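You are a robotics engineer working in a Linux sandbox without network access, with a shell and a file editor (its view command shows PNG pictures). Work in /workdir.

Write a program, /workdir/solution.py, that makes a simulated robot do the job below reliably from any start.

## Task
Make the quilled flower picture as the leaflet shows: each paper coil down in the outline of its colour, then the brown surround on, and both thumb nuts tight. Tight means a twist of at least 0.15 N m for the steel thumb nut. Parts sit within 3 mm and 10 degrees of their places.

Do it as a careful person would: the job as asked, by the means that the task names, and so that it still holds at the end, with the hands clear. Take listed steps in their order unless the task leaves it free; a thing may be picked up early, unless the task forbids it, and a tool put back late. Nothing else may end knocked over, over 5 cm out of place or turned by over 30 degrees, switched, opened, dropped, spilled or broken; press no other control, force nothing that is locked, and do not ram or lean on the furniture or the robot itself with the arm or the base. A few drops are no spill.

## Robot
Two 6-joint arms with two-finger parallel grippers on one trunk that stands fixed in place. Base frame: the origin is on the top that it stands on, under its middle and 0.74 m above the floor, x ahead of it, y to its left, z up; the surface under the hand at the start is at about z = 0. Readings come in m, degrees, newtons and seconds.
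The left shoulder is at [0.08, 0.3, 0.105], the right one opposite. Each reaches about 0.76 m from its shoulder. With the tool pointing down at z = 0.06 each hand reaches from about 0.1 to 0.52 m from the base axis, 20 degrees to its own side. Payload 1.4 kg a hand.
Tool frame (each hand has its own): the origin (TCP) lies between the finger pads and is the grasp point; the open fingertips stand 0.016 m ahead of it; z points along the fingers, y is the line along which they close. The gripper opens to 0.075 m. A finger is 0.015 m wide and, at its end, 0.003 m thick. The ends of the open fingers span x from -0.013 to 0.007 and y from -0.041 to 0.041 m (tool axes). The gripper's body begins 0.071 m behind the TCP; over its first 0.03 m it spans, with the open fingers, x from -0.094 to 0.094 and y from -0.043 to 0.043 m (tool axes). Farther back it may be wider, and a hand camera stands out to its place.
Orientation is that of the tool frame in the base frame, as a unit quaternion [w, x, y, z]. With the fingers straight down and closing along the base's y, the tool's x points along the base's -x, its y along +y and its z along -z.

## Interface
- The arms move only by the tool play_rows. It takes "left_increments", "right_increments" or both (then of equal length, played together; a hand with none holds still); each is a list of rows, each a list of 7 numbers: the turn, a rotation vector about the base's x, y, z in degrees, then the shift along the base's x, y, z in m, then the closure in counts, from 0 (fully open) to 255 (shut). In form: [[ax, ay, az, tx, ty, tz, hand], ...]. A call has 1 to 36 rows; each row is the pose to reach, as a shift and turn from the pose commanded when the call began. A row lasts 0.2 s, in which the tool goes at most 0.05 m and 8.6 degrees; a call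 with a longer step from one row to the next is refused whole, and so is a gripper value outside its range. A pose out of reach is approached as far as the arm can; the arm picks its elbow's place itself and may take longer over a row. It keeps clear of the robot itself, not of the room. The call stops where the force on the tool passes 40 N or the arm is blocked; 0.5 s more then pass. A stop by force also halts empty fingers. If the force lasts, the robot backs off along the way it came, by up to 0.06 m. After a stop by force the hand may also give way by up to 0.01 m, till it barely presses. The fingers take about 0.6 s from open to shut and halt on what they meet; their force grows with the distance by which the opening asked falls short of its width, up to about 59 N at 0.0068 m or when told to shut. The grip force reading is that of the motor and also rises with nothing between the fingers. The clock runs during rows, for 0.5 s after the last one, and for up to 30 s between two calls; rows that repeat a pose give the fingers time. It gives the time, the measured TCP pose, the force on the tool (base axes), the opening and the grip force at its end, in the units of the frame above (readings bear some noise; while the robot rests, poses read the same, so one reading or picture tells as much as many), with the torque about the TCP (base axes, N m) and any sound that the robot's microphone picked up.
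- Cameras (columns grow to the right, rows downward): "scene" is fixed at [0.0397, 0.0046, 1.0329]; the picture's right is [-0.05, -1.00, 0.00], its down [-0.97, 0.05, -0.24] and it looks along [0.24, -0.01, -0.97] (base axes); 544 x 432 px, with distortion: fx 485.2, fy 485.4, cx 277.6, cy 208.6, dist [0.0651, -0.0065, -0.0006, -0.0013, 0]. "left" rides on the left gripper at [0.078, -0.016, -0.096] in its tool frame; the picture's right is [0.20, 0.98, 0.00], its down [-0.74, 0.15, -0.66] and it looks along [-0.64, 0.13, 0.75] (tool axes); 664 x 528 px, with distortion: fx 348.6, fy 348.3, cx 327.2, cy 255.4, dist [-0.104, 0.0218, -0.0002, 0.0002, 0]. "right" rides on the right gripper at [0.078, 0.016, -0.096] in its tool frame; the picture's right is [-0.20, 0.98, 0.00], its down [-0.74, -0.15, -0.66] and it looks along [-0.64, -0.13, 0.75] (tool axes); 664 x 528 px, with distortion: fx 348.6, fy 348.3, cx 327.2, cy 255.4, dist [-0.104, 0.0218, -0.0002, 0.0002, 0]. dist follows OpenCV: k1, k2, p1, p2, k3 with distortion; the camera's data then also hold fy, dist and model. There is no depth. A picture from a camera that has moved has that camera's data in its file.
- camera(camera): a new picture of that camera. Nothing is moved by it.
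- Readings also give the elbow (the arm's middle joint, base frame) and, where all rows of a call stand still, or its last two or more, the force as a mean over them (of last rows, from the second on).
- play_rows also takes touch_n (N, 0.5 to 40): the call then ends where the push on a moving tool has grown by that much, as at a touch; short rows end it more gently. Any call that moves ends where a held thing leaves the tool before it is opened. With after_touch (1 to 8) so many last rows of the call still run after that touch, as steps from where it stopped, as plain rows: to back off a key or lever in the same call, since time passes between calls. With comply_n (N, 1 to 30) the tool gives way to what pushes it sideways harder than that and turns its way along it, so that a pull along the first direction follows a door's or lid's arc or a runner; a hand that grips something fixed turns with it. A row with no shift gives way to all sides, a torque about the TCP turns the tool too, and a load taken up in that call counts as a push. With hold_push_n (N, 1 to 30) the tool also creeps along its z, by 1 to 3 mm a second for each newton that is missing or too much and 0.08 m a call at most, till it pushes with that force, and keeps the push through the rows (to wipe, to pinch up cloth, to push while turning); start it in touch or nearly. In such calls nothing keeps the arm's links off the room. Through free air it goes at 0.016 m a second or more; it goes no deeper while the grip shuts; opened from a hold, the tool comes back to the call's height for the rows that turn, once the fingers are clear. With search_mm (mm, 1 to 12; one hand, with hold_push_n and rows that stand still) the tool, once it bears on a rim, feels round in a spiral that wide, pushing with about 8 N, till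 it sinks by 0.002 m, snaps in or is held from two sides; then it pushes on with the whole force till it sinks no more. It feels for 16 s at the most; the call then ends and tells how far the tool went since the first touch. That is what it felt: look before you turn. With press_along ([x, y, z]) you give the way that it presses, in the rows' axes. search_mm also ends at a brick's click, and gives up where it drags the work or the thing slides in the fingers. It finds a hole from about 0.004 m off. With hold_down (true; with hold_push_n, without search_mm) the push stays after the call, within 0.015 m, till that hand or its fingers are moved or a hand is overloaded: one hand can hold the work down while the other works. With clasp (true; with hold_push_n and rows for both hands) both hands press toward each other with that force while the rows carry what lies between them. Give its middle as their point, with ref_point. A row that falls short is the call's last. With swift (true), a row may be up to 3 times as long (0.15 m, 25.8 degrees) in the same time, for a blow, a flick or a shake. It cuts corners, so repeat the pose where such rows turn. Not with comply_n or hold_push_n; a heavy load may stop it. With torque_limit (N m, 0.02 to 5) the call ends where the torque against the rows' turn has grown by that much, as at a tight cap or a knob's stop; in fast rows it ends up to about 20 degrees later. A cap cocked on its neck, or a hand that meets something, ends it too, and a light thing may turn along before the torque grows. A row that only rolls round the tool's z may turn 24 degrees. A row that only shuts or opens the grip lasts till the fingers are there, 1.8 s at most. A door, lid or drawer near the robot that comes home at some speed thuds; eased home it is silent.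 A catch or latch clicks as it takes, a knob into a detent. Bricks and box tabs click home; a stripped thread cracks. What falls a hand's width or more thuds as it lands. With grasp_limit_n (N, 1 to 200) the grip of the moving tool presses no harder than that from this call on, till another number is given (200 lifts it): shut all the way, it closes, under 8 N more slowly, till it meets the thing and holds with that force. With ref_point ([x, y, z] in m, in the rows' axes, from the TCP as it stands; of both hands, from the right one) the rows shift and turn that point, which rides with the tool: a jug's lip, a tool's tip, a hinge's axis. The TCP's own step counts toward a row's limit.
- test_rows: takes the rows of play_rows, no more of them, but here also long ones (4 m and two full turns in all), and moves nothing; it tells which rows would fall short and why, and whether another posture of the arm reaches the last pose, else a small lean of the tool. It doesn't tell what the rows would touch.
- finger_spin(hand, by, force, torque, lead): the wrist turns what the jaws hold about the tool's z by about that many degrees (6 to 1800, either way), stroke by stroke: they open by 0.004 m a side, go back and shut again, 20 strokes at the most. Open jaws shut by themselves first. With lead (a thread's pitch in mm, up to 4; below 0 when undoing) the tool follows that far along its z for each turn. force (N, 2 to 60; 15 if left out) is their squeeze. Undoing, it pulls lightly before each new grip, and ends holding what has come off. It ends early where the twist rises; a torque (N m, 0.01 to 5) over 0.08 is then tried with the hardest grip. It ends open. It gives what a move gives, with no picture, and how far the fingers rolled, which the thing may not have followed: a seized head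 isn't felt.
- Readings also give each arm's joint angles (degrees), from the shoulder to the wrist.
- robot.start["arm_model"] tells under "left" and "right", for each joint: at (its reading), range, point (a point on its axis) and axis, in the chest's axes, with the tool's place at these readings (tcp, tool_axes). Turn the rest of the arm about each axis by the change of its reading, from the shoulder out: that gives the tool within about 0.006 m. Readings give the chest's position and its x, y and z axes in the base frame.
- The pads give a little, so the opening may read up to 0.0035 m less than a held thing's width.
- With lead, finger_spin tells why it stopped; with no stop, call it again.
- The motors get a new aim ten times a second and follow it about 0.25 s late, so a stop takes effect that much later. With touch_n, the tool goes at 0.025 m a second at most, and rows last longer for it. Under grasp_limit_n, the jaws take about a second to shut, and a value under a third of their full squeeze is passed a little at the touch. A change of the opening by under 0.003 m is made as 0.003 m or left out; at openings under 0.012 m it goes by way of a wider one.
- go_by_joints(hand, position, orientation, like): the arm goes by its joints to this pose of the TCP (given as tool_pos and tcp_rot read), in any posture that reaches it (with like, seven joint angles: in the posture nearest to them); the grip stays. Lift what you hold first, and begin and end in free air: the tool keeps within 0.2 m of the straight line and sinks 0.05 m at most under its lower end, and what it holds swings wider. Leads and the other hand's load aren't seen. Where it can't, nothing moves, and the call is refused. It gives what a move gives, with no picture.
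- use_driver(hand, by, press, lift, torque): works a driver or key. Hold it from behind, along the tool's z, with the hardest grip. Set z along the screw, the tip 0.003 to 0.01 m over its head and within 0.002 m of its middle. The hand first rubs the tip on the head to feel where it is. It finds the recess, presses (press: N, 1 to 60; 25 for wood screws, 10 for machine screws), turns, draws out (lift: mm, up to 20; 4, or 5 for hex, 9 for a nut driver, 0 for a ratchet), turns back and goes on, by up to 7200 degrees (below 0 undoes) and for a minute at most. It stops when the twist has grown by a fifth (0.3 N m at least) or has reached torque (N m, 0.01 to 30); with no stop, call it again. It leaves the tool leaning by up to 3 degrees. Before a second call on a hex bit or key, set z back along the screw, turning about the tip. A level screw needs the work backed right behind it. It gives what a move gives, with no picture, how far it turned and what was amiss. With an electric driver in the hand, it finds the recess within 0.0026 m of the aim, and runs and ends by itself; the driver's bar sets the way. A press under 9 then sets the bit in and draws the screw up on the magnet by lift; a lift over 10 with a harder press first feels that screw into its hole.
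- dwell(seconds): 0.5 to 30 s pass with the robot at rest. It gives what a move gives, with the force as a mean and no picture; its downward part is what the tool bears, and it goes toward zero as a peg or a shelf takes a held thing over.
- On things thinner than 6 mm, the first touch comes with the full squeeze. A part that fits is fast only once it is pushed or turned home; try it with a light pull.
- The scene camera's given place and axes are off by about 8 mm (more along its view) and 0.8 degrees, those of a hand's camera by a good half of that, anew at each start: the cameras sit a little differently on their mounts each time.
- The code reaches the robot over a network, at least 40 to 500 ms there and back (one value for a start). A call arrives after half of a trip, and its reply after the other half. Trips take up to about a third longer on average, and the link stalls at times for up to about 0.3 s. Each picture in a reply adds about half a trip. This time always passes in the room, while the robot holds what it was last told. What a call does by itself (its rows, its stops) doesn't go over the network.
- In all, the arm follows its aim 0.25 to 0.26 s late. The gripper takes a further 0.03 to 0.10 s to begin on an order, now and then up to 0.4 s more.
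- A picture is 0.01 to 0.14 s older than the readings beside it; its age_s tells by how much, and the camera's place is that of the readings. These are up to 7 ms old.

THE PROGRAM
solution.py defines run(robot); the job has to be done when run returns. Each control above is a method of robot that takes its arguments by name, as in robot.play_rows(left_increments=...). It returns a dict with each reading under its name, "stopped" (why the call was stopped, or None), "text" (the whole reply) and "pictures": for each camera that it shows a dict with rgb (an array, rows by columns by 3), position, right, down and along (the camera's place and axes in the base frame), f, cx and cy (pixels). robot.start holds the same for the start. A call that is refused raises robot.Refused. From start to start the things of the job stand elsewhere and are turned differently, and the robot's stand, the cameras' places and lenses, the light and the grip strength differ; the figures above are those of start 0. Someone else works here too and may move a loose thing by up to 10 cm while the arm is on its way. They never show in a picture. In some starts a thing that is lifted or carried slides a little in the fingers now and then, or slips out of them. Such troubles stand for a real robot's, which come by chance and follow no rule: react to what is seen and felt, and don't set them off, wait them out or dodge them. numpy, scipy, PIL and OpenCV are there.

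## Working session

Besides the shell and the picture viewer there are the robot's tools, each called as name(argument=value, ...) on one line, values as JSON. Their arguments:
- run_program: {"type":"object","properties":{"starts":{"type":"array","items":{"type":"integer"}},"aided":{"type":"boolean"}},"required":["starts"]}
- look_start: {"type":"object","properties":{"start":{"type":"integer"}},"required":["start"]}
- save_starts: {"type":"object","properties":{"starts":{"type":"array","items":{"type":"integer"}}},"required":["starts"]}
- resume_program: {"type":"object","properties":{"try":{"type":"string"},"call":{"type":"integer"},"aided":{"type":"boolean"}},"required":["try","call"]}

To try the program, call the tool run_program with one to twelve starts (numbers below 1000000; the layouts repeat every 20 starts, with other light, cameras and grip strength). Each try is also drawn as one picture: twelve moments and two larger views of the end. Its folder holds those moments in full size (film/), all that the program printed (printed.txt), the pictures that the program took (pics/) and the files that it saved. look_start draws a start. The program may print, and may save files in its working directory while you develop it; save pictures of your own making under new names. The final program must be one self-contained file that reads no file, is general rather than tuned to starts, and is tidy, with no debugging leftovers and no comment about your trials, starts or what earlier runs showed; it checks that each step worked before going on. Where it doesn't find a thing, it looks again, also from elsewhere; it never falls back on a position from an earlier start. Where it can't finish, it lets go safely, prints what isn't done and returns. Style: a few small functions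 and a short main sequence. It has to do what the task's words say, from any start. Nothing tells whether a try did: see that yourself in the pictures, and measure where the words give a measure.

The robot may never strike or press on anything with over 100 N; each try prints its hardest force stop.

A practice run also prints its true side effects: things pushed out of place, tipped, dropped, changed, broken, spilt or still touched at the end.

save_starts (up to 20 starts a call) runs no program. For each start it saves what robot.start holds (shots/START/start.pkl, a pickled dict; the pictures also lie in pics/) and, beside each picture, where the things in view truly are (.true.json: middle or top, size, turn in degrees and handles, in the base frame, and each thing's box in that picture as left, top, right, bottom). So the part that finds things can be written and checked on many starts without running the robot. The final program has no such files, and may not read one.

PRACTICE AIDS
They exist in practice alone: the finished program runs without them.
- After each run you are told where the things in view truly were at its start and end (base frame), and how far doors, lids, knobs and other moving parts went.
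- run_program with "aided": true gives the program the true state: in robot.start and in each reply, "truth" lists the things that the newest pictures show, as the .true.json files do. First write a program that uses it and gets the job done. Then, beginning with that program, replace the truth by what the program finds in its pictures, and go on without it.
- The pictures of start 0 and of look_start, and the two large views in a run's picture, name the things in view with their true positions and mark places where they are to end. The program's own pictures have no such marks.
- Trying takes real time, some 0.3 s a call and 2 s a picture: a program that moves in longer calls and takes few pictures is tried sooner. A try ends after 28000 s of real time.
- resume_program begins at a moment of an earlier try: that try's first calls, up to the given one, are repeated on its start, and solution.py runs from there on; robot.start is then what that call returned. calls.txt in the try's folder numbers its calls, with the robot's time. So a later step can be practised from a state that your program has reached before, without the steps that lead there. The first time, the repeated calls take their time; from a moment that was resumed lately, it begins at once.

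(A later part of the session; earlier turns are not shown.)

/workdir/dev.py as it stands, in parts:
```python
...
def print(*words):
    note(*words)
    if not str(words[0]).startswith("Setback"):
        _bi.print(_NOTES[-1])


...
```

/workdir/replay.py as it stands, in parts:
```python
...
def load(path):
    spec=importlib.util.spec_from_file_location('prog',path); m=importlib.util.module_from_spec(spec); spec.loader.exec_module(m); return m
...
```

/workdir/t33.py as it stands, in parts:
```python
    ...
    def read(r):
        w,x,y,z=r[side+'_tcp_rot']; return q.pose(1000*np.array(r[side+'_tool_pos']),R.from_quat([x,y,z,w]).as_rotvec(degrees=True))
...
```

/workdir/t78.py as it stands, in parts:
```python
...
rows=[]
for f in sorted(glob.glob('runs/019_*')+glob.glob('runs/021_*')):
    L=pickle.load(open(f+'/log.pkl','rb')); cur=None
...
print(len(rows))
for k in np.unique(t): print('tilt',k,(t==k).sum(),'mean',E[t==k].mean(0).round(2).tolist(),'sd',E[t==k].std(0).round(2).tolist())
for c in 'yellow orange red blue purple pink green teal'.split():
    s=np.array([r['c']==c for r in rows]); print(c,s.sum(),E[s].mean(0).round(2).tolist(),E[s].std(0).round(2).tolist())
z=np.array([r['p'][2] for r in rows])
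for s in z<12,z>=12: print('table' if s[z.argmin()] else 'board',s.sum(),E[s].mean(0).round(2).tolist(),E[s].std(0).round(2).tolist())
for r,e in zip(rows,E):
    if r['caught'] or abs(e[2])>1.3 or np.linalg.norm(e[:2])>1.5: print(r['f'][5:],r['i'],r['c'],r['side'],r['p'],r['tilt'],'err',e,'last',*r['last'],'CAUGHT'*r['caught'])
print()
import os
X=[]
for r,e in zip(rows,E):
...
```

```bash
cd /workdir && cat src/e_bench.py
```

```text
# ---------------------------------------------------------------- the bench

LEAFLET_FOOT, LEAFLET_WIDTH, LEAFLET_SLOPE = 230, 420, 2.0
WORK_AREA = np.array([(-380, -540), (330, 340)])
SEARCH_SPOTS = [(0, 0)] + [(x, y) for y in (-130, -280, -420, 130, 300) for x in (-110, 40, 170)]
COUNTS = Counter([place.colour for place in FLOWER + NUTS] + ["brown"])


def first_sight(robot):
    """The readings, a scene picture and the camera's true pose; draws the hands back if they hide the flower."""
    reply = robot.dwell(seconds=.5)
    for _ in range(4):
        view = View(robot.camera(camera="scene")["pictures"]["scene"])
        camera = find_flower(view)
        if camera is not None:
            return reply, view, camera
        back = [[0, 0, 0, -.02 * row, 0, 0, 0] for row in (1, 2, 3, 3)]
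        reply = robot.play_rows(left_increments=back, right_increments=back)
    raise Setback("the flower is not in sight")


class Bench:
    """All that is known of the room: the arms, the loose things and what is already in its place."""

    def __init__(self, robot, tried):
        self.robot, self.things, self.placed, self.tried = robot, [], {}, tried
        self.panel, self.tint = pose(), np.zeros(2)
        reply, view, self.camera = first_sight(robot)
        base = self.camera @ inv(view.pose)
        self.base = about(Z, yaw_of(base)) @ pose(-np.r_[inv(base)[:2, 3], 0])
        self.arms = [Arm(robot, side, self.base) for side in ("left", "right")]
        for arm in self.arms:
            arm.take_readings(reply)
        self.map_fixtures(-450, 450)

    def map_fixtures(self, leaflet_right, leaflet_left):
        self.fixed = ground = Ground()
        ground.add(BOARD, BOARD_TOP)
        ground.add(PANEL, PANEL_TOP)
        for part in rectangle(-114, 114, -20, 20), rectangle(-20, 20, -124, 124):
            ground.add(part, 25)
        for place in FLOWER:
            ground.add(rim_of(place, 3, 0), RIM_TOP)
        for stud in STUDS:
            ground.add(stud + 3.5 * COMPASS, STUD_TOP)
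        for y in RACK[1, 3] + np.array([-75, 75]):
            ground.add(rectangle(-105, 105, y - 6, y + 6), BATTEN_TOP)
        for x in range(0, 134, 4):
            ground.add(rectangle(LEAFLET_FOOT + x, 440, leaflet_right, leaflet_left), 8 + LEAFLET_SLOPE * x)
        ground.add(self.base[:2, 3] + 60 * COMPASS, 400)
        for arm in self.arms:
            ground.add(arm.root[:2, 3] + 48 * COMPASS, 400)
            ground.add(carried(arm.root, at_height(rectangle(-44, 44, -110, 110), 0)), 60)
        ground.add(rectangle(-600, 600, -950, -620), 600)
        ground.add(rectangle(440, 600, -950, 950), 600)
        ground.add(rectangle(-200, 600, 450, 950), 105)

    def ground(self, without=None, margin=0):
        ground = Ground()
        ground.map[:] = self.fixed.map
        for place in FLOWER if margin else []:
            ground.add(rim_of(place, 3, 0), RIM_TOP + margin, margin)
        for thing in self.things + list(self.placed.values()):
            for part in [] if thing is without else thing.shape.parts:
                part = carried(thing.pose, part)
                ground.add(part, part[:, 2].max(), margin and margin + 2 * thing.rough)
        return ground

    def park(self, arm):
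        """Folds an arm out to its side, as far as there is room."""
        if not arm.parked:
            tools = arm.root @ about(Z, arm.outward * np.arange(75, -1, -15)) @ pose((180, 0, 50)) @ DOWN
            ground = self.ground()
            free = ground.clearance(tools, hand(FULL_OPENING)) > 0
            arm.travel(tools[free.argmax() if free.any() else -1], ground)
            arm.parked = True

    def take(self, arm=None):
        """Parks all arms but this one."""
        for other in self.arms:
            if other is not arm:
                self.park(other)
        return arm

    @property
    def landmarks(self):
        marks = PANEL_MARKS.copy()
        marks[:, :3] = carried(self.panel, marks[:, :3])
        return np.vstack([GRID_MARKS, marks])

    def look(self, arm):
        """A picture that updates the hand's pose and that of the panel, which has some play in its holder."""
        view, ground = arm.picture(), self.ground()
        arm.locate_camera(view, self.landmarks, ground)
        fit = track_thing(view, in_sight(PANEL_MARKS, view, ground, 220), self.panel,
                          spread((.5, .5, 0), (0, 0, .3)), 2, view.log[..., 2], 3)
        if fit.found.sum() > 50 and fit.found.mean() > .6:
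            self.panel = fit.pose
        return view

    def scene(self):
        view = View(self.robot.camera(camera="scene")["pictures"]["scene"], self.tint)
        view.pose = self.camera
        for arm in self.arms:
            joints = np.array(links(arm.root, arm.joints))[:, :3, 3]
            for i, radius in (2, 55), (3, 55), (4, 95):
                view.cover(view.hidden, joints[i:i + 2], radius * view.scale(joints[i]))
            view.cover(view.hidden, carried(arm.tool, hand(FULL_OPENING)), 3)
        return view

    def match_board(self, view, reach):
        """Fits the scene camera's pose to the board's landmarks."""
        return track(view.log[..., 2], lambda T, points: view.project(points, T),
                     in_sight(self.landmarks, view, self.ground(), 2000), view.pose, spread(15, 1.5), reach)

    def check_board(self, view):
        """Makes sure that the flower or at least the board's grid shows where it was measured."""
        camera = find_flower(view)
        if camera is not None and norm(view.on_level(view.project(HOME[None, :3, 3], camera), HOME[2, 3])[0, :2]) > 12:
            fit = self.match_board(view, 1)
            note("  board", fit.found.mean(), fit.score)
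            if fit.found.mean() < .3:
                raise Lost("the board has moved")

    def board_tint(self, view):
        """A camera's colour cast, from the bare board in its picture."""
        points = at_height(lattice(np.arange(-80, 200, 12.5), np.arange(-387, 150, 12.5)), BOARD_TOP)
        points = points[view.sees(points) & ~self.ground().hides(points, view.pose[:3, 3])]
        return np.median(sample(view.chroma, view.project(points)), 0) - BOARD_CHROMA if len(points) > 20 else 0

    def measure_room(self):
        """Fixes the scene camera's pose and colour cast, and finds where the leaflet stands."""
        self.take()
        view = self.scene()
        self.camera = view.pose = self.match_board(view, 6).pose
        self.tint = self.tint + self.board_tint(view)
        view, ys = self.scene(), np.arange(-500, 500, 2.)
        sheet = np.array([[(LEAFLET_FOOT + 6 + z / LEAFLET_SLOPE, y, z) for y in ys] for z in range(0, 90, 3)])
        pixels = view.project(sheet)
        white = (norm(sample(view.chroma, pixels), axis=-1) < .15) & (sample(view.grey, pixels) > 4.8)
        middle = ys[np.convolve(np.minimum(white.mean(0), .15), np.ones(LEAFLET_WIDTH // 2), "same").argmax()]
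        self.map_fixtures(middle - LEAFLET_WIDTH / 2 - 12, middle + LEAFLET_WIDTH / 2 + 12)
        self.survey(view, SHAPES)

    def go_see(self, spot, distance, yaw=0.0, arms=None, opening=FULL_OPENING):
        """Points a hand at a spot, turned by about yaw from straight out; gives the arm that does it."""
        choices, ground, options = lattice(yaw + np.arange(-90, 91, 15), np.arange(0, 46, 5)), self.ground(), []
        for arm in arms or self.arms:
            out = spot - arm.root[:3, 3]
            tools = (pose(spot, np.degrees(np.arctan2(out[1], out[0])) * Z) @ about(Y, -choices[:, 1])
                     @ about(Z, choices[:, 0]) @ DOWN @ pose((-10, 0, -distance)))
            costs = effort(arm, tools, ground, FULL_OPENING) + np.abs(choices - (yaw, 0)) @ (.2, .6) + 8 * arm.parked
            options.append((costs.min(), arm, tools[costs.argmin()]))
        cost, arm, tool = min(options, key=lambda option: option[0])
        if cost == np.inf:
            raise Setback("that spot can't be looked at")
        self.take(arm).travel(tool, ground, opening)
        return arm

    def calibrate(self, arm):
        """Looks at the flower from several sides until the hand knows its fingers and its place."""
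        fingers = places = 0
        for yaw, distance, opening in ((0, 150, 75), (60, 130, 45), (-60, 110, 30), (30, 170, 60), (-30, 120, 50)):
            self.go_see(np.array([-10, 0, PANEL_TOP]), distance, yaw, [arm], opening)
            view = arm.picture()
            fingers += arm.measure_mount(view)
            camera = None if places else find_flower(view)
            if places or camera is not None:
                start = None if places else camera @ inv(arm.mount)
                located = arm.locate_camera(view, self.landmarks, self.ground(), start)
                arm.tint = arm.tint + located * self.board_tint(view)
                places += located
            if fingers >= 2 and places >= 3:
                break
        return fingers > 0 and places > 0

    # ---- loose things

    def occupied(self, view, place):
        """Whether a close picture shows a coil that hides part of its outline's rim."""
        rim = view.project(carried(self.panel, rim_of(place, 2.2, RIM_TOP)))
        hidden = sample(view.coloured(place.colour), rim).mean()
        return view.scale(place.pose[:3, 3]) > 1.4 and view.sees(place.pose[None, :3, 3], 30).all() and hidden > .1

    def painted(self, view, colour):
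        """A mask of the panel's own patches of a colour, and of coils that are in place."""
        mask = np.zeros_like(view.hidden)
        for place in FLOWER:
            if place.colour == colour and not self.occupied(view, place):
                view.cover(mask, np.vstack([rim_of(place, 1.5, z) for z in (PANEL_TOP, RIM_TOP)]), 1)
        for thing in self.placed.values():
            view.cover(mask, thing.corners, 2)
        for stem in STEMS if colour == "green" else []:
            view.cover(mask, at_height(np.array(stem), PANEL_TOP), 1 + 2 * view.scale(np.zeros(3)))
        return mask

    def in_work_area(self, spot):
        inside = (WORK_AREA[0] < spot[:2]).all() and (spot[:2] < WORK_AREA[1]).all()
        return inside and spot[2] < (62 if spot[0] < LEAFLET_FOOT else 15)

    def coil_blobs(self, view, colour, scale):
        """Blobs of a colour that may be a loose coil, with their places, and a mask of what can't be told."""
        unknown = self.painted(view, colour) | view.hidden
        found = []
        for blob in blobs(view.coloured(colour) & ~unknown, 1 + 3.5 * scale):
            spot = self.fixed.hit(view, blob.mean(0), 10)
            size = len(blob) / view.scale(spot) ** 2 / (SHAPES[colour].length * SHAPES[colour].width)
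            vivid = np.percentile(sample(view.vividness, blob), 85) > 1.3 * HUES[colour][2]
            if self.in_work_area(spot) and .25 < size < 4 and vivid:
                found.append((blob, spot))
        unknown[[0, -1]] = unknown[:, [0, -1]] = 1
        return found, unknown

    def loose(self, colour):
        return [thing for thing in self.things if thing.colour == colour]

    def sightings(self, view, colour):
        """Poses of the loose things of a colour that a picture shows, the clearest first."""
        if colour == "brown":
            return [T for T in [find_surround(view)] if T is not None]
        if colour == "steel":
            frames = [HOME] + [thing.pose for thing in self.loose("brown")]
            holes = carried(np.array(frames), SURROUND.feet).reshape(-1, 3)
            spots = nut_faces(view, self.fixed, np.r_[WORK_AREA.mean(0), 30], np.ptp(WORK_AREA, axis=0) / 2)
            return [pose(spot) for spot in spots if self.in_work_area(spot) and norm((holes - spot)[:, :2], axis=1).min() > 9]
        found, unknown = self.coil_blobs(view, colour, view.scale(view.on_level(view.middle, 25)[0]))
        fits = [fit_coil(view, SHAPES[colour], blob, unknown, self.fixed) for blob, _ in found]
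        return [T for _, T in sorted(fits, key=lambda fit: fit[0])]

    def survey(self, view, colours):
        """Adds what a picture newly shows; things that are out of sight are kept."""
        for colour in colours:
            count, known = COUNTS[colour] - sum(place.colour == colour for place in self.placed), self.loose(colour)
            seen = [next((thing for thing in known if apart(thing.pose, T) < 14), Thing(colour, T))
                    for T in (self.sightings(view, colour) if count else [])]
            self.things = [thing for thing in self.things if thing not in known] + list(dict.fromkeys(seen + known))[:count]

    def fit_near(self, view, thing):
        """The pose of a thing that lies about where it was, or None."""
        was, ground = thing.pose, self.ground(thing)
        if thing.shape is SURROUND:
            return fit_surround(view, ground, was)
        if thing.shape is NUT:
            return fit_nut(view, ground, was)
        for place in FLOWER:
            if place.colour == thing.colour and apart(place.pose, was) < 12:
                T = fit_place(view, thing.shape, self.panel @ place.pose)[0]
                if T is not None:
                    return T
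        found, unknown = self.coil_blobs(view, thing.colour, view.scale(was[:3, 3]))
        close = [blob for blob, spot in found if apart(pose(spot), was) < 30]
        if not close:
            return None
        T = fit_coil(view, thing.shape, max(close, key=len), unknown, ground, was[:3, 2])[1]
        corners = carried(T, thing.shape.corners)
        sunk = min(ground.height(corners).min(), PANEL_TOP) - corners[:, 2].min()
        return along_ray(T, view.pose, sunk if sunk > 1.5 else 0)

    def observe(self, arm, thing):
        """Takes a close look at a thing; it is forgotten if it isn't about where it was."""
        T = self.fit_near(self.look(arm), thing)
        if T is None:
            self.things.remove(thing)
            raise Setback(f"the {thing.colour} part is not where it was")
        thing.pose, thing.rough = T, False

    def find(self, colour, home):
        """The loose thing of a colour nearest to home; looks again with the arms away, and with the hands."""
        if len(self.loose(colour)) < COUNTS[colour] - sum(place.colour == colour for place in self.placed):
            self.take()
        view = self.scene()
        self.check_board(view)
        self.survey(view, [other for other in SHAPES if other != "brown" or colour == "brown"])
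        for spot in at_height(np.array(SEARCH_SPOTS), BOARD_TOP):
            if not self.loose(colour):
                self.survey(self.look(self.go_see(spot, 170)), [colour])
        if not self.loose(colour):
            raise Setback(f"no {colour} part is in sight")
        return min(self.loose(colour), key=lambda thing: apart(thing.pose, home))

    def inspect(self, place):
        """Looks what is in a place and tells whether it sits as it should.

        A coil takes two views that agree, as one that is up on its rim can look right from one side."""
        found, missing = None, 1 if place.shape is NUT else 2
        for yaw in 0, 70, -70:
            view = self.look(self.go_see(place.pose[:3, 3], 55, yaw))
            T, good = fit_place(view, place.shape, self.panel @ place.pose)
            note("inspect", place.colour, good, None if T is None else gap(self.panel @ place.pose, T)[:3], None if T is None else slant(T))
            if T is None and found is None and place.shape is not NUT and self.occupied(view, place):
                T = raised(place.pose, place.shape.depth)
            if T is not None and not (good and found is not None):
                found = T
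            missing -= good
            if not missing:
                break
        sits = not missing
        self.placed.pop(place, None)
        if found is not None:
            self.things = [thing for thing in self.things if thing.colour != place.colour or apart(thing.pose, found) > 16]
            if sits:
                self.placed[place] = Thing(place.colour, self.panel @ place.pose, rough=False)
            else:
                self.things.insert(0, Thing(place.colour, found))
        return sits
```

```bash
cd /workdir && sed -i "s/glob.glob('runs\/019_\*')+glob.glob('runs\/021_\*')/glob.glob('runs\/019_*')+glob.glob('runs\/021_*')+glob.glob('runs\/026_*')/" t78.py && python - <<'EOF'
s=open('t78.py').read()
s=s[:s.index("import os\nX=[]")]
s+='''
for k in np.unique(t):
    for rnd in (0,1):
        sel=[r for r in rows if r['tilt']==k and (r['c']=='teal')==rnd]
        print(k,'teal' if rnd else 'other',len(sel),sum(r['caught'] for r in sel))
'''
open('t78.py','w').write(s)
EOF
python t78.py 2>&1 | cut -c1-150; cat src/f_plan.py
```

```text
353
tilt 0 231 mean [0.04, 0.02, -0.02] sd [0.58, 0.31, 0.67]
tilt 10 65 mean [-0.12, -0.01, 0.05] sd [0.5, 0.35, 0.57]
tilt 20 57 mean [-0.54, -0.04, 0.22] sd [0.98, 0.34, 0.7]
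yellow 35 [0.03, 0.05, -0.0] [0.41, 0.26, 0.45]
orange 35 [0.01, -0.04, -0.21] [0.42, 0.25, 0.49]
red 35 [0.01, 0.03, -0.18] [0.3, 0.24, 0.3]
blue 36 [0.1, -0.01, -0.43] [0.61, 0.44, 0.58]
purple 35 [0.03, 0.1, 0.2] [0.33, 0.26, 0.33]
pink 35 [0.1, -0.1, 0.03] [0.49, 0.26, 0.37]
green 70 [-0.26, -0.08, 0.23] [0.64, 0.37, 0.6]
teal 72 [-0.28, 0.09, 0.22] [1.09, 0.32, 1.01]
table 38 [0.11, 0.07, -0.1] [0.34, 0.26, 0.41]
board 315 [-0.1, -0.0, 0.05] [0.71, 0.33, 0.69]
019_start17 260 teal right [-106.  -296.7   24.5] 10 err [ 2.1 -0.5 -2.8] last [0.1 0.8 0.8] [-1.7  1.9 -2. ] CAUGHT
019_start19 177 blue left [-82.6  74.1  36.5] 0 err [ 1.9  0.6 -2. ] last [-0.1  0.5  0.1] [ 0.2 -1.5 -2. ] 
019_start19 249 green left [182.5  79.8  24.5] 20 err [-1.6 -0.6  1.5] last [-0.2 -0.2 -1.5] [-1.5  1.1  0. ] CAUGHT
021_start200 320 teal left [170.5 -98.4  24.5] 20 err [-1.2  0.2  0.3] last [-0.7  0.4 -1.4] [-1.7  1.1 -1. ] CAUGHT
021_start200 350 teal right [-118.1 -349.    24.5] 20 err [ 2.2  0.2 -1.6] last [ 0.8 -0.5 -0.6] [ 2.3  0.9 -2. ] CAUGHT
021_start204 235 teal right [178.6 -45.9  24.5] 20 err [-5.6  0.3  3.5] last [0.3 0.5 0.7] [-4.7 -1.9  4. ] CAUGHT
021_start204 275 teal right [-27.8 -68.6  37.6] 0 err [-4.7  0.1  6.3] last [-0.1  0.1 -0.3] [-4.7 -1.9  6. ] 
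021_start206 213 blue left [-78.6 -78.9  36.5] 0 err [-0.4 -1.8 -1.5] last [-0.1  0.  -0.5] [-1.8  0.5 -2. ] CAUGHT
021_start212 196 green right [  44.7 -209.5   24.5] 0 err [ 2.6 -0.9 -2.2] last [-0.3 -0.3 -0.2] [-0.5  2.1 -2. ] 
021_start212 221 green right [ 165.5 -323.9   24.5] 0 err [ 1.8 -0.3 -1.6] last [-0.3 -0.6 -1.1] [ 0.5  0.9 -3. ] 
026_start241 340 teal right [ 204.7 -177.5   24.5] 20 err [-4.   0.3  2.6] last [-0.5  0.2  0.2] [-3.7 -1.9  3. ] CAUGHT
026_start244 260 teal right [178.5 -46.   24.5] 20 err [-0.7  0.3  0. ] last [-0.1  0.5  0. ] [-0.7  0.1  0. ] CAUGHT

0 other 191 1
0 teal 40 0
10 other 54 0
10 teal 11 1
20 other 36 1
20 teal 21 5
# ---------------------------------------------------------------- planning grasps

PLAY, HOVER, RUN_UP, ROLL, AWKWARD = 12, 13, 22, (40, -32), 60
Grasps = namedtuple("Grasps", "tools width costs rolls")
Move = namedtuple("Move", "cost arm tool width release final")


def effort(arm, tools, ground, opening):
    """How awkward tool poses are for an arm; infinite where it can't reach or the hand would hit something."""
    costs = np.full(tools.shape[:-2], np.inf)
    likely = joints_for(inv(arm.root) @ tools)[1] > -12
    likely[likely] = ground.clearance(tools[likely], hand(opening)) > .5
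    if likely.any():
        room = arm.solve(tools[likely])[2]
        costs[likely] = np.where(room > 2.5, np.maximum(0, 12 - room), np.inf)
    for end in arm.dead_ends:
        costs += 100 * near(tools, end, 35, 25)
    return costs + np.maximum(0, 250 - norm((tools - arm.neighbour)[..., :2, 3], axis=-1))


def picking_effort(arm, tools, ground, width):
    """The effort of grasps together with the way to them; the jaws must find nothing else in their way."""
    jaws = np.vstack([finger(side, width) for side in (1, -1)])
    costs = effort(arm, np.array([tools, tools @ pose(-RUN_UP * Z)]), ground, width + PLAY).max(0)
    return np.where(ground.clearance(tools, jaws) > .5, costs, np.inf)


def grasps(thing, turn, tilts, floor):
    """Tool poses, in the thing's frame, that pinch it with level jaws, floor mm above its lowest point.

    At turn 0 the jaws close across a flat thing, or on the faces of one that lies on its side or is round and
    leans. A positive tilt lowers the camera."""
    across = thing.pose[:3, 2 if off_level(thing.pose) >= 50 or thing.shape.round else 1]
    headings = np.degrees(np.arctan2(across[1], across[0])) + turn + np.array([-90, 90])
    if thing.shape.round and off_level(thing.pose) < 15:
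        headings = np.arange(0, 360, 20)
    choices = lattice(headings, tilts)
    tools = about(Z, choices[:, 0]) @ DOWN @ about(Y, -choices[:, 1]) @ pose((1, 0, 5 - TIP))
    spans = tools[:, :3, 1] @ (thing.corners - thing.pose[:3, 3]).T
    touching = [np.exp(side - side.max(1, keepdims=True)) for side in (spans, -spans)]
    places = sum(weights @ thing.corners / weights.sum(1, keepdims=True) for weights in touching) / 2
    places[:, 2] = thing.corners[:, 2].min() + floor - carried(tools, finger(1, 0))[..., 2].min(1)
    return Grasps(inv(thing.pose) @ pose(places) @ tools, np.ptp(spans, axis=1).max(), .2 * np.abs(choices[:, 1]),
                  np.zeros(len(tools)))


def carrying_grasps(thing):
    """All grasps that will do to move a thing somewhere else."""
    turns = {0: 0, 90: 8, 14: 12, -14: 12, 78: 14, 102: 14, 66: 20, 114: 20}
    if thing.shape.round and off_level(thing.pose) < 75:
        turns = {90: 0} if off_level(thing.pose) < 15 else {90: 0, 78: 8, 102: 8, 60: 20, 120: 20, 30: 50, 150: 50}
    sets = [(grasps(thing, turn, range(-30, 41, 10), floor), cost + floor)
            for turn, cost in turns.items() for floor in (3, 7, 10.5, 13)]
    return [found._replace(costs=found.costs + cost) for found, cost in sets]


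def useful_grasps(thing):
    """The grasps that bring a thing on: into its place if it is upright, else a quarter roll toward that."""
    if thing.upright:
        found = grasps(thing, 0, (-10, 0, 10, 20), thing.shape.floor)
        return found._replace(costs=3 * found.costs)
    found = grasps(thing, 90, ROLL, 3)
    rolls = np.resize([ROLL[0] - ROLL[1], ROLL[1] - ROLL[0]], len(found.tools))
    after = slant(thing.pose @ found.tools @ about(Y, rolls) @ inv(found.tools))
    return found._replace(costs=np.where(after < slant(thing.pose) - 40, 8 * (rolls < 0), np.inf), rolls=rolls)


def ending_efforts(bench, arm, thing, found, goals):
    """For each grasp and goal, the effort of letting the thing go there."""
    if not thing.upright:
        return np.zeros((len(found.tools), 1))
    tools = goals @ found.tools[:, None]
    costs = effort(arm, raised(tools, np.reshape((0, thing.shape.depth + HOVER), (2, 1, 1))), bench.ground(thing),
                   found.width + 7)
    return costs.max(0) + .03 * np.abs(arm.solve(tools)[1][..., 5])


def free_spots(bench, ground):
    """Level places with room round them, those near both arms first."""
    spots = at_height(lattice(np.arange(-230, 190, 15), np.arange(-330, 200, 15)), 0)
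    spots[:, 2] = ground.height(spots)
    inner, outer = (ground.height(spots[:, None] + at_height(np.vstack([r * COMPASS for r in radii]), 0)) - spots[:, 2:]
                    for radii in ((8, 16, 24), (32, 42)))
    spots = spots[(np.abs(inner).max(1) == 0) & (outer.max(1) <= 12) & (spots[:, 2] <= PANEL_TOP)]
    spots = spots[np.argsort(norm(spots - carried(bench.base, np.array([(260, 0, 0)])), axis=1))]
    chosen = []
    for spot in spots:
        if len(chosen) < 30 and all(norm(spot - other) > 35 for other in chosen):
            chosen.append(spot)
    return np.array(chosen)


def best_set_down(bench, arm, thing, grasp, width, roll, goals):
    """Where and how to put a thing down, rolled in the hand, so that the step after is easy: cost and pose."""
    ground = bench.ground(thing, 2)
    spots, yaws = free_spots(bench, ground), about(Z, np.arange(0, 360, 30))

    def laid(angle):
        T = thing.pose @ grasp @ about(Y, angle) @ inv(grasp)
        T[:3, 3] = 0
        return (pose(spots)[:, None] @ yaws @ resting(thing.shape, T, .5)).reshape(-1, 4, 4)

    releases, rests = laid(roll), laid(90 * np.sign(roll))
    costs = effort(arm, releases @ grasp, ground, width + PLAY)
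    costs += np.repeat(.15 * np.arange(len(spots)) + 4 * (spots[:, 2] == 0), len(yaws))
    usable = np.argsort(costs)[:min(200, np.isfinite(costs).sum())]
    if not len(usable):
        return np.inf, None
    then = Thing(thing.colour, rests[usable[0]])
    found, outlook = useful_grasps(then), np.full(len(usable), 60.)
    for other in bench.arms:
        ends = found.costs + ending_efforts(bench, other, then, found, goals).min(1)
        best = np.argsort(ends, kind="stable")[:6]
        starts = picking_effort(other, rests[usable, None] @ found.tools[best], ground, found.width + 4)
        outlook = np.minimum(outlook, (1.5 * starts + ends[best]).min(1) + 2 * (other is not arm))
    costs = costs[usable] + outlook
    return costs.min(), releases[usable[costs.argmin()]]


def ranked_picks(bench, thing, sets):
    """The grasps that some arm can take, the easiest first."""
    ground, picks = bench.ground(thing, 2), []
    for arm in bench.arms:
        for found in sets:
            tools = thing.pose @ found.tools
            way = np.minimum(.1 * np.abs(gap(arm.tool, tools)).sum(1), 8) + 3 * arm.parked
            costs = found.costs + way + picking_effort(arm, tools, ground, found.width)
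            picks += [(costs[i], arm, found, i) for i in np.flatnonzero(costs < np.inf)]
    return sorted(picks, key=lambda pick: pick[0])


def plan(bench, thing, goal):
    """The best next move: straight to a goal if possible, else a roll, else a carry to a better spot."""
    goals = goal @ about(Z, thing.shape.twists)
    useful, moves = useful_grasps(thing), []
    level = not 8 < off_level(thing.pose) < 82
    picks = [pick for pick in ranked_picks(bench, thing, [useful]) if level and pick[0] < AWKWARD]
    if thing.upright:
        ends = {arm: ending_efforts(bench, arm, thing, useful, goals) for arm in bench.arms}
        moves = [Move(cost + ends[arm][i].min(), arm, thing.pose @ useful.tools[i], useful.width,
                      goals[ends[arm][i].argmin()], True) for cost, arm, _, i in picks]
        picks = []
    for _ in range(2):
        for cost, arm, found, i in picks[:4]:
            more, release = best_set_down(bench, arm, thing, found.tools[i], found.width, found.rolls[i], goals)
            moves.append(Move(cost + more + 40, arm, thing.pose @ found.tools[i], found.width, release, False))
        best = min(moves, key=lambda move: move.cost, default=None)
        if best and best.cost < np.inf:
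            return best
        picks = ranked_picks(bench, thing, carrying_grasps(thing))
    raise Setback(f"the {thing.colour} part can't be grasped")
```

```bash
cd /workdir && python - <<'EOF'
import pickle,numpy as np
np.set_printoptions(suppress=True,linewidth=200,precision=3)
for f,i in (('244',323),('246',310),('250',252),('257',300)):
    L=pickle.load(open('runs/026_start%s/log.pkl'%f,'rb'))
    for j in range(i-2,i+1):
        name,args,r=L[j][:3]
        if name=='play_rows':
            k=[k for k in args if 'incr' in k][0]; side=k.split('_')[0]
            print(f,j,len(args[k]),np.array(args[k][-1])[:6],r[side+'_joint angles'],r[side+'_tool_pos'])
            if 'out of reach' in r['text']:
                t=r['text']; a=t.index('out of reach'); print('   ',t[max(0,a-200):a+300].replace('\n',' | '))
EOF
cat src/d_things.py | head -90
```

```text
244 321 20 [-0.671 -9.93  47.899  0.149  0.063  0.122] [20.8, 4.3, 0.0, 95.2, 69.7, 90.7, 14.8] [0.3319, -0.1865, 0.143]
244 322 19 [-16.034 -16.934  98.36    0.032   0.134  -0.035] [45.7, 12.8, 0.0, 96.2, 51.6, 92.2, -62.1] [0.3643, -0.0528, 0.1076]
244 323 19 [-20.09    3.162  73.943  -0.054   0.158  -0.032] [64.5, 21.5, 0.0, 92.7, 43.2, 93.6, -117.3] [0.3089, 0.1073, 0.0938]
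     | right_ft_torque: [0.06, 0.06, -0.06] | right_grip_width: 0.0172 | right_finger_force: 7.5 | right_joint angles: [64.5, 21.5, 0.0, 92.7, 43.2, 93.6, -117.3] | right_elbow: [0.1099, -0.1949, 0.351] | right hand out of reach, approached as far as the arm can: row 15 (row 15: joint 6 at its end (1 is at the shoulder); short by 0.004 m and 3.0 degrees) | right joints allow a turn about the tool's z of: [240.0, 0.0] | chest position: [-0.0, -0.0, 0.105] | chest axes: [[1.0, 0.0, 0.0], [0.0, 1.0, 0.0], [0.0, 0.0, 1.0
246 308 19 [  0.114   8.419 -94.696  -0.06   -0.283  -0.029] [34.9, -13.6, 0.0, 129.5, 61.7, 90.3, 2.2] [0.1997, -0.2016, 0.0667]
246 310 9 [-0.298 -0.12   5.382 -0.01  -0.006 -0.032] [36.6, -16.0, 0.0, 134.3, 59.2, 90.4, -1.5] [0.1884, -0.2077, 0.054]
    .3] | right_ft_torque: [0.0, 0.02, 0.02] | right_grip_width: 0.0479 | right_finger_force: 0.1 | right_joint angles: [36.6, -16.0, 0.0, 134.3, 59.2, 90.4, -1.5] | right_elbow: [0.017, -0.332, 0.3591] | right hand out of reach, approached as far as the arm can: row 7 (row 7: the arm would meet the robot's body; short by 0.007 m and 0.0 degrees) | right joints allow a turn about the tool's z of: [130.0, 0.0] | chest position: [0.0, -0.0, 0.105] | chest axes: [[1.0, 0.0, 0.0], [0.0, 1.0, 0.0], [0.0, 0.0, 1.0]]
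250 251 17 [-0.705 -4.602 57.474  0.125  0.024  0.098] [3.5, -0.1, 0.0, 95.0, 77.9, 89.9, -2.0] [0.3147, -0.2858, 0.1636]
250 252 17 [-4.711  5.321 31.568 -0.132 -0.013 -0.128] [12.5, -26.5, 0.0, 135.8, 69.2, 92.2, -24.8] [0.1822, -0.2981, 0.0765]
    right_ft_torque: [-0.03, 0.04, -0.03] | right_grip_width: 0.0319 | right_finger_force: 0.0 | right_joint angles: [12.5, -26.5, 0.0, 135.8, 69.2, 92.2, -24.8] | right_elbow: [-0.036, -0.321, 0.341] | right hand out of reach, approached as far as the arm can: row 13 (row 13: the arm would meet the robot's body; short by 0.008 m and 0.0 degrees) | right joints allow a turn about the tool's z of: [0.0, -80.0] | chest position: [0.0001, -0.0, 0.1048] | chest axes: [[1.0, 0.0, 0.0], [0.0, 1.0, 0.0], [0.0, 0.0, 1.0]]
257 299 16 [ -0.972  -0.227 -46.024   0.082   0.172   0.078] [32.0, 14.3, 0.0, 90.6, 75.9, 89.3, 77.3] [0.3114, -0.0898, 0.1163]
257 300 15 [ -0.941   0.091 -45.929   0.002   0.189  -0.042] [44.6, 22.7, 0.0, 82.7, 68.6, 88.1, 117.4] [0.3273, 0.0258, 0.1061]
    7] | right_ft_torque: [0.0, -0.04, -0.01] | right_grip_width: 0.0169 | right_finger_force: 7.1 | right_joint angles: [44.6, 22.7, 0.0, 82.7, 68.6, 88.1, 117.4] | right_elbow: [0.147, -0.2149, 0.349] | right hand out of reach, approached as far as the arm can: row 8 (row 8: joint 6 at its end (1 is at the shoulder); short by 0.008 m and 5.0 degrees) | right joints allow a turn about the tool's z of: [0.0, -240.0] | chest position: [0.0001, -0.0, 0.1052] | chest axes: [[1.0, 0.0, 0.0], [0.0, 1.0, 0.0], [0.0, 0.0, 1
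# ---------------------------------------------------------------- finding the parts

class Thing:
    """A part; rough until a hand has seen it close. While it is carried, held is its pose in the tool."""

    def __init__(self, colour, T, rough=True):
        self.colour, self.shape, self.pose, self.rough, self.held = colour, SHAPES[colour], T, rough, None

    @property
    def corners(self):
        return carried(self.pose, self.shape.corners)

    @property
    def upright(self):
        return slant(self.pose) < 50


FLIP = about(X, 180)
LEANS = pose(turn=at_height(np.vstack([12 * COMPASS[::4], 25 * COMPASS[::2]]), 0))


def resting(shape, T, level):
    """The poses lowered until the shape stands on a level."""
    return raised(T, level - carried(T, shape.corners)[..., 2].min(-1))


def along_ray(T, camera, rise):
    """T moved up or down so that it stays where it is in the camera's picture."""
    ray = (camera - T)[:3, 3]
    return pose(ray * rise / ray[2]) @ T


def fit_outline(view, shape, blob, unknown, ground):
    """Distinct resting poses whose silhouettes fit a blob, each with its misfit and doubt, the best first."""
    extent = (blob @ COMPASS.T).max(0) + .3
    may_go_on = sample(cv2.dilate(unknown, disc(7)), blob[(blob @ COMPASS.T).argmax(0)]) > 0
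    middle = (blob.min(0) + blob.max(0)) / 2
    spot = ground.hit(view, middle, shape.height / 2)
    noise = .4 + .25 * view.scale(spot)

    def misses(T):
        over = (view.project(carried(T, shape.corners)) @ COMPASS.T).max(-2) - extent
        return over * np.where(over > 0, np.where(may_go_on, .15, .6), 1) / noise

    yaws = about(Z, np.arange(0, 360, 30))
    turns = np.vstack([yaws[:1 if shape.round else 12], yaws @ about(X, 90) @ about(Z, 2 * shape.belly)])
    levels = np.unique(ground.height(spot + at_height(lattice((-14, 0, 14), (-14, 0, 14)), 0)))
    starts = np.vstack([resting(shape, pose(view.on_level(middle, level + 10)[0]) @ turns, level) for level in levels])
    options = []
    for penalty, sink, lean in ((0, .3, .7), (30, 4, 20))[:len(levels)]:
        poses, _, _, costs = settle(misses, starts, spread((8, 8, sink), (lean, lean, 20)), rounds=7, soft=3)
        sunk = ground.clearance(poses, .6 * shape.corners) - .2 * shape.height
        costs += penalty + np.minimum((sunk / (2 + sink)) ** 2, 30)
        for _ in range(3):
            best = poses[costs.argmin()]
            options.append((costs.min(), best, spread((1, 1, sink), (lean / 2, lean / 2, 3))))
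            costs[norm(carried(poses, shape.corners)[:, :, None] - carried(best, shape.corners), axis=3)
                  .min(2).max(1) < 2.5] = np.inf
    return sorted((option for option in options if option[0] < np.inf), key=lambda option: option[0])


def fit_spiral(view, shape, T, doubt, reach):
    """Fits a coil's face both ways up, as given and flipped; the way its spiral runs tells which is right."""
    starts = T @ about(Z, shape.twists[::2 if shape.round else 1])
    return [best_fit(track_face(view, shape, start @ flip, doubt, reach) for start in starts) for flip in (np.eye(4), FLIP)]


def fit_coil(view, shape, blob, unknown, ground, top=Z):
    """A blob's best pose and its misfit; where the spiral doesn't tell, the upper face is the one nearer to top."""
    options, judged = fit_outline(view, shape, blob, unknown, ground), []
    for cost, T, doubt in options:
        T = T if T[:3, 2] @ top > 0 else T @ FLIP
        if view.scale(T[:3, 3]) > 1 and cost < options[0][0] + 100:
            facing = np.clip((abs(T[:3, 2] @ unit(view.pose[:3, 3] - T[:3, 3])) - .2) / .3, 0, 1)
            given, flipped = fit_spiral(view, shape, T, doubt, 2.5)
            fit = flipped if flipped.score > max(.15 + .85 * given.score, .3) else given
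            cost -= 250 * facing * (fit.score - .3)
            T = fit.pose if fit.score > .3 else T
        judged.append((cost, T))
    return min(judged, key=lambda option: option[0])


def nut_faces(view, ground, centre, radius):
    """Places near a centre where a grey disc with a black hole lies, the clearest first."""
    xs, ys = (np.arange(-r - 12, r + 12, 1.5) + c for c, r in zip(centre[:2], np.broadcast_to(radius, 2)))
    points = at_height(lattice(xs, ys), centre[2]).reshape(len(xs), len(ys), 3)
    pixels = view.project(points)
    grey, tinge = sample(view.grey, pixels), norm(sample(view.chroma, pixels), axis=-1)
    ring = np.round(5.2 * COMPASS[::2]).astype(int)
    greys, tinges = (np.array([np.roll(image, step, (0, 1)) for step in ring]) for image in (grey, tinge))
```

```bash
cd /workdir && cat src/a_geometry.py; cat build.sh
```

```text
"""Makes the quilled flower picture: ten coils, the surround, two thumb nuts.

Lengths are in mm and angles in degrees. Poses are 4x4 matrices, often stacks of them. The world
frame lies on the table under the middle of the picture panel, with x away from the robot and z up.
The arms read their own place poorly, so every hand picture is matched to the board's grid and the
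flower's outlines, and a Kalman filter learns from that where each hand truly is.
"""
from collections import Counter, namedtuple
from functools import cached_property

import cv2
import numpy as np
from numpy.linalg import inv, norm
from scipy.spatial.transform import Rotation

X, Y, Z = AXES = np.eye(3)
COMPASS = np.column_stack([f(np.arange(20) * np.pi / 10) for f in (np.cos, np.sin)])


# ---------------------------------------------------------------- poses

def pose(place=(0, 0, 0), turn=(0, 0, 0)):
    """Poses from places and rotation vectors."""
    place, turn = np.broadcast_arrays(np.asarray(place, float), np.asarray(turn, float))
    T = np.zeros(place.shape[:-1] + (4, 4))
    T[..., :3, :3] = Rotation.from_rotvec(np.radians(turn.reshape(-1, 3))).as_matrix().reshape(place.shape + (3,))
    T[..., :3, 3] = place
    T[..., 3, 3] = 1
    return T


def about(axis, angle):
    return pose(turn=np.multiply.outer(angle, axis))


def frame(place, x, y, z):
    T = pose(place)
    T[:3, :3] = Rotation.from_matrix(np.column_stack([x, y, z])).as_matrix()
    return T


def nudge(T, twist):
    """T shifted by twist[:3] and turned about its own origin by twist[3:], both in world axes."""
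    twist = np.asarray(twist, float)
    moved = pose(turn=twist[..., 3:]) @ T
    moved[..., :3, 3] = T[..., :3, 3] + twist[..., :3]
    return moved


def gap(T, U):
    """The twist that takes T to U."""
    R = U[..., :3, :3] @ np.swapaxes(T[..., :3, :3], -1, -2)
    turn = Rotation.from_matrix(R.reshape(-1, 3, 3)).as_rotvec(degrees=True)
    return np.concatenate([U[..., :3, 3] - T[..., :3, 3], turn.reshape(R.shape[:-1])], -1)


def carried(T, points):
    return points @ np.swapaxes(T[..., :3, :3], -1, -2) + T[..., None, :3, 3]


def raised(T, height):
    return pose(np.multiply.outer(height, Z)) @ T


def near(T, U, shift, turn):
    twist = gap(T, U)
    return (norm(twist[..., :3], axis=-1) < shift) & (norm(twist[..., 3:], axis=-1) < turn)


def apart(T, U):
    """The level distance between two poses."""
    return norm((T - U)[:2, 3])


def unit(v):
    return v / (norm(v, axis=-1, keepdims=True) + 1e-12)


def slant(T, direction=Z):
    """The angle between the z axis of T and a direction."""
    return np.degrees(np.arccos(np.clip(T[..., :3, 2] @ direction, -1, 1)))


def off_level(T):
    """By how much a thing is off lying flat, either way up."""
    return 90 - abs(slant(T) - 90)


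def yaw_of(T):
    return np.degrees(np.arctan2(T[1, 0], T[0, 0]))


def lattice(*axes):
    return np.stack(np.meshgrid(*axes, indexing="ij"), -1).reshape(-1, len(axes)).astype(float)


def rectangle(x0, x1, y0, y1):
    return np.array([(x0, y0), (x1, y0), (x1, y1), (x0, y1)], float)


def at_height(points, z):
    return np.column_stack([points, np.full(len(points), float(z))])


def closed(polygon):
    return np.vstack([polygon, polygon[:1]])


# ---------------------------------------------------------------- the things of the job

STEP, BRIGHT_LINE, DARK_LINE = (-1, 0, 1), (-.5, 1, -.5), (.5, -1, .5)
HARDEST = 200


def edge(curve, kind, spacing, side=None, flank=0.1):
    """Marks along a curve: a point, one a little ahead, one to the (brighter) side, and the kind."""
    curve = np.asarray(curve, float)
    run = np.r_[0, np.cumsum(norm(np.diff(curve, axis=0), axis=1))]
    count = max(1, round(run[-1] / spacing))
    stops = (np.arange(count) + .5) * run[-1] / count
    here, ahead = (np.column_stack([np.interp(stops + d, run, c) for c in curve.T]) for d in (0, .2))
    across = unit(np.cross(Z, ahead - here)) if side is None else np.asarray(side)
    return np.stack([here, ahead, here + flank * across, np.tile(kind, (count, 1))], 1)


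def dark_disc(centre, radius, z, spacing=.5):
    return edge(closed(at_height(centre + radius * COMPASS[::-1], z)), STEP, spacing)


class Shape:
    """A prism along z whose outline may be pointed at its -x and +x ends; a coil unless said otherwise."""
    handle = np.zeros(3)    # the point that comes between the jaws
    force = 8               # the grip, in N
    floor = 9.5             # how far over its underside the fingertips stay
    depth = 7               # how far it sinks into its place
    slack = 3.2             # how far it may stay off its aim without having caught on something
    clear = .55             # the score with which its face counts as seen

    def __init__(self, length, width, height, points=(.5, .5), turns=0, phase=0, inset=.47):
        self.length, self.width, self.height, self.points = length, width, height, points
        self.turns, self.phase, self.inset = turns, phase, inset
        self.round = length == width
        self.belly = length / 2 * (points[0] - points[1]) / sum(points)
        self.twists = np.arange(0, 360, 30 if self.round else 180 if points[0] == points[1] else 360)
        ring = self.outline(np.arange(24) * np.pi / 12)
        self.corners = np.vstack([at_height(ring, -height / 2), at_height(ring, height / 2)])
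        self.parts = [self.corners]
        self.feet = self.corners[:24]

    def outline(self, t, inset=0.0):
        a, b = self.points
        bulge = ((1 + np.cos(t)) * (a + b) / (2 * a)) ** a * ((1 - np.cos(t)) * (a + b) / (2 * b)) ** b
        return np.column_stack([(self.length / 2 - inset) * np.cos(t),
                                (self.width / 2 - inset) * np.sign(np.sin(t)) * bulge])

    def rim(self, offset):
        """The 14-sided wall that stands round a coil on the panel."""
        corners = self.outline(np.arange(14) * np.pi / 7)
        normals = unit(np.roll(corners, -1, 0) - corners)[:, ::-1] * (1, -1)
        mitres = unit(normals + np.roll(normals, 1, 0))
        return corners + offset * mitres / (mitres * normals).sum(1, keepdims=True)

    def face(self, side):
        """Marks along the spiral of the upper (1) or lower (-1) face."""
        t = np.linspace(.6, self.turns - .4, 400)
        spiral = self.outline(self.phase + 2 * np.pi * t, self.inset) * (.06 + .94 * t / self.turns)[:, None]
        return edge(at_height(spiral, side * self.height / 2), BRIGHT_LINE, self.width / 20, flank=.9)


class Nut(Shape):
    force, floor, depth, clear = HARDEST, 4, 6, .62

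    def __init__(self, diameter, height):
        super().__init__(diameter, diameter, height)
        self.feet = at_height(3 * COMPASS, -height / 2)

    def face(self, side):
        """Marks round the hole and round the face, for a picture of edge strength."""
        return np.vstack([edge(at_height(closed(radius * COMPASS), side * self.height / 2), BRIGHT_LINE, spacing, flank=1)
                          for radius, spacing in ((3.2, .6), (12, 1.2))])


BOARD_TOP, BATTEN_TOP, PANEL_TOP, RIM_TOP, SURROUND_TOP, STUD_TOP = 16, 24, 28, 35, 40, 52
BOARD, PANEL = rectangle(-120, 210, -400, 400), rectangle(-105, 105, -115, 115)
WINDOW = rectangle(-89, 89, -91, 91)
STUDS = np.array([(0, 103.), (0, -103.)])


class Surround:
    """The brown frame; it is held by a side bar, across the first of its two holes."""
    feet = at_height(STUDS, -6)
    handle, force, width, round, slack, clear = at_height(STUDS, 0)[0], HARDEST, 24, False, 5.5, .5
    parts = [np.vstack([at_height(rectangle(*bar), z) for z in (-6, 6)]) for bar in
             ((-105, -89, -115, 115), (89, 105, -115, 115), (-105, 105, -115, -91), (-105, 105, 91, 115))]
    corners = at_height(np.vstack([lattice((-97, 97), np.arange(-108, 109, 6)),
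                                   lattice(np.r_[-94:-9:6, 10:95:6], (-103, 103))]), -6)


CENTRE = Shape(24, 24, 17, turns=4)
PETAL = Shape(40, 24, 17, (.835, .477), turns=4, phase=np.pi, inset=.85)
LEAF = Shape(46, 18, 17, (.58, .58), turns=3, inset=.4)
BUD = Shape(18, 18, 17, turns=3)
NUT, SURROUND = Nut(24.4, 14), Surround()
SHAPES = dict(yellow=CENTRE, orange=PETAL, red=PETAL, blue=PETAL, purple=PETAL, pink=PETAL,
              green=LEAF, teal=BUD, steel=NUT, brown=SURROUND)


class Place:
    """Where a part belongs on the panel."""

    def __init__(self, colour, x, y, yaw=0.0, out=0.0, foot=PANEL_TOP):
        self.colour, self.shape = colour, SHAPES[colour]
        self.pose = pose((x, y, foot + self.shape.height / 2), yaw * Z) @ pose(out * X)


FLOWER = [Place("yellow", 20, 0, 90),
          Place("orange", 20, 0, -72, 41.5), Place("red", 20, 0, 0, 41.5), Place("blue", 20, 0, 72, 41.5),
          Place("purple", 20, 0, 144, 41.5), Place("pink", 20, 0, -144, 41.5),
          Place("green", -61.5, -31.06, -70), Place("green", -61.5, 31.06, 70),
          Place("teal", -24.3, -66.1, 90), Place("teal", -24.3, 66.1, 90)]
NUTS = [Place("steel", *stud, foot=STUD_TOP - NUT.depth) for stud in STUDS]
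HOME, RACK = pose((0, 0, (PANEL_TOP + SURROUND_TOP) / 2)), pose((0, 265, BATTEN_TOP + 6))
STEMS = [((5, 0), (-85.5, 0)), ((-45, 0), (-28, 55)), ((-45, 0), (-28, -55))]


def rim_of(place, offset, z):
    return at_height(carried(place.pose, at_height(place.shape.rim(offset), 0))[:, :2], z)


GRID = [((x, -385), (x, 385)) for x in range(-105, 196, 50)] + [((-105, y), (195, y)) for y in range(-375, 376, 50)]
GRID_MARKS = np.vstack([edge(at_height(np.array(line) - .4, BOARD_TOP), BRIGHT_LINE, 6.25, flank=.8) for line in GRID])
PANEL_MARKS = np.vstack([edge(closed(at_height(PANEL, PANEL_TOP)), STEP, 5)]
                        + [edge(at_height(np.array(line), PANEL_TOP), DARK_LINE, 4, flank=2) for line in STEMS]
                        + [edge(closed(rim_of(place, 3, RIM_TOP)), STEP, 3.5) for place in FLOWER])


# ---------------------------------------------------------------- the hand

TIP = 15.7
FINGER = ((0, 2.9), (6, 3.8), (12, 4.8), (20, 6.3), (30, 9), (40, 18), (55, 31), (72, 35))


def finger(side, opening):
    """Points on a finger in the tool frame; FINGER gives its thickness by the height over its tip."""
    return np.array([(x, side * (opening / 2 + y), TIP - h) for h, thick in FINGER for y in (0, thick)
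                     for x in np.linspace(-6 - .77 * min(h, 60), 6.1 - .6 * max(y - 9, 0), 3 + h // 12)])


def finger_marks(opening):
    """The finger edges that the hand's camera sees against the background."""
    marks, h = [], np.linspace(1, 30, 8)
    for s in (1, -1):
        y = s * opening / 2
        outer = np.column_stack([6.1 + 0 * h, y + s * (2.84 + .139 * h + .0015 * h * h), TIP - h])
        marks += [edge(outer, STEP, 2, s * Y), edge([(-6.8, y, TIP - 1), (-29.1, y, TIP - 30)], STEP, 2.5, -s * Y),
                  edge([(4.5, y, TIP), (-4.5, y, TIP)], STEP, 1.8, -s * Y),
                  edge([(6.1, y + s * .8, TIP), (6.1, y + s * 2, TIP)], STEP, .4, Z)]
    return np.vstack(marks)


PALM = lattice(np.linspace(-94, 14, 5), np.linspace(-62, 62, 6), (-50, -95))
WRIST = lattice((-80, -44, -8), (-36, 0, 36), (-140, -200))
LENS = lattice((45, 76, 106), (-30, 0, 30), (-88, -126))


def hand(opening):
    return np.vstack([finger(1, opening), finger(-1, opening), PALM, WRIST, LENS])


cat src/?_*.py > quill.py
cat quill.py dev.py > solution.py
```

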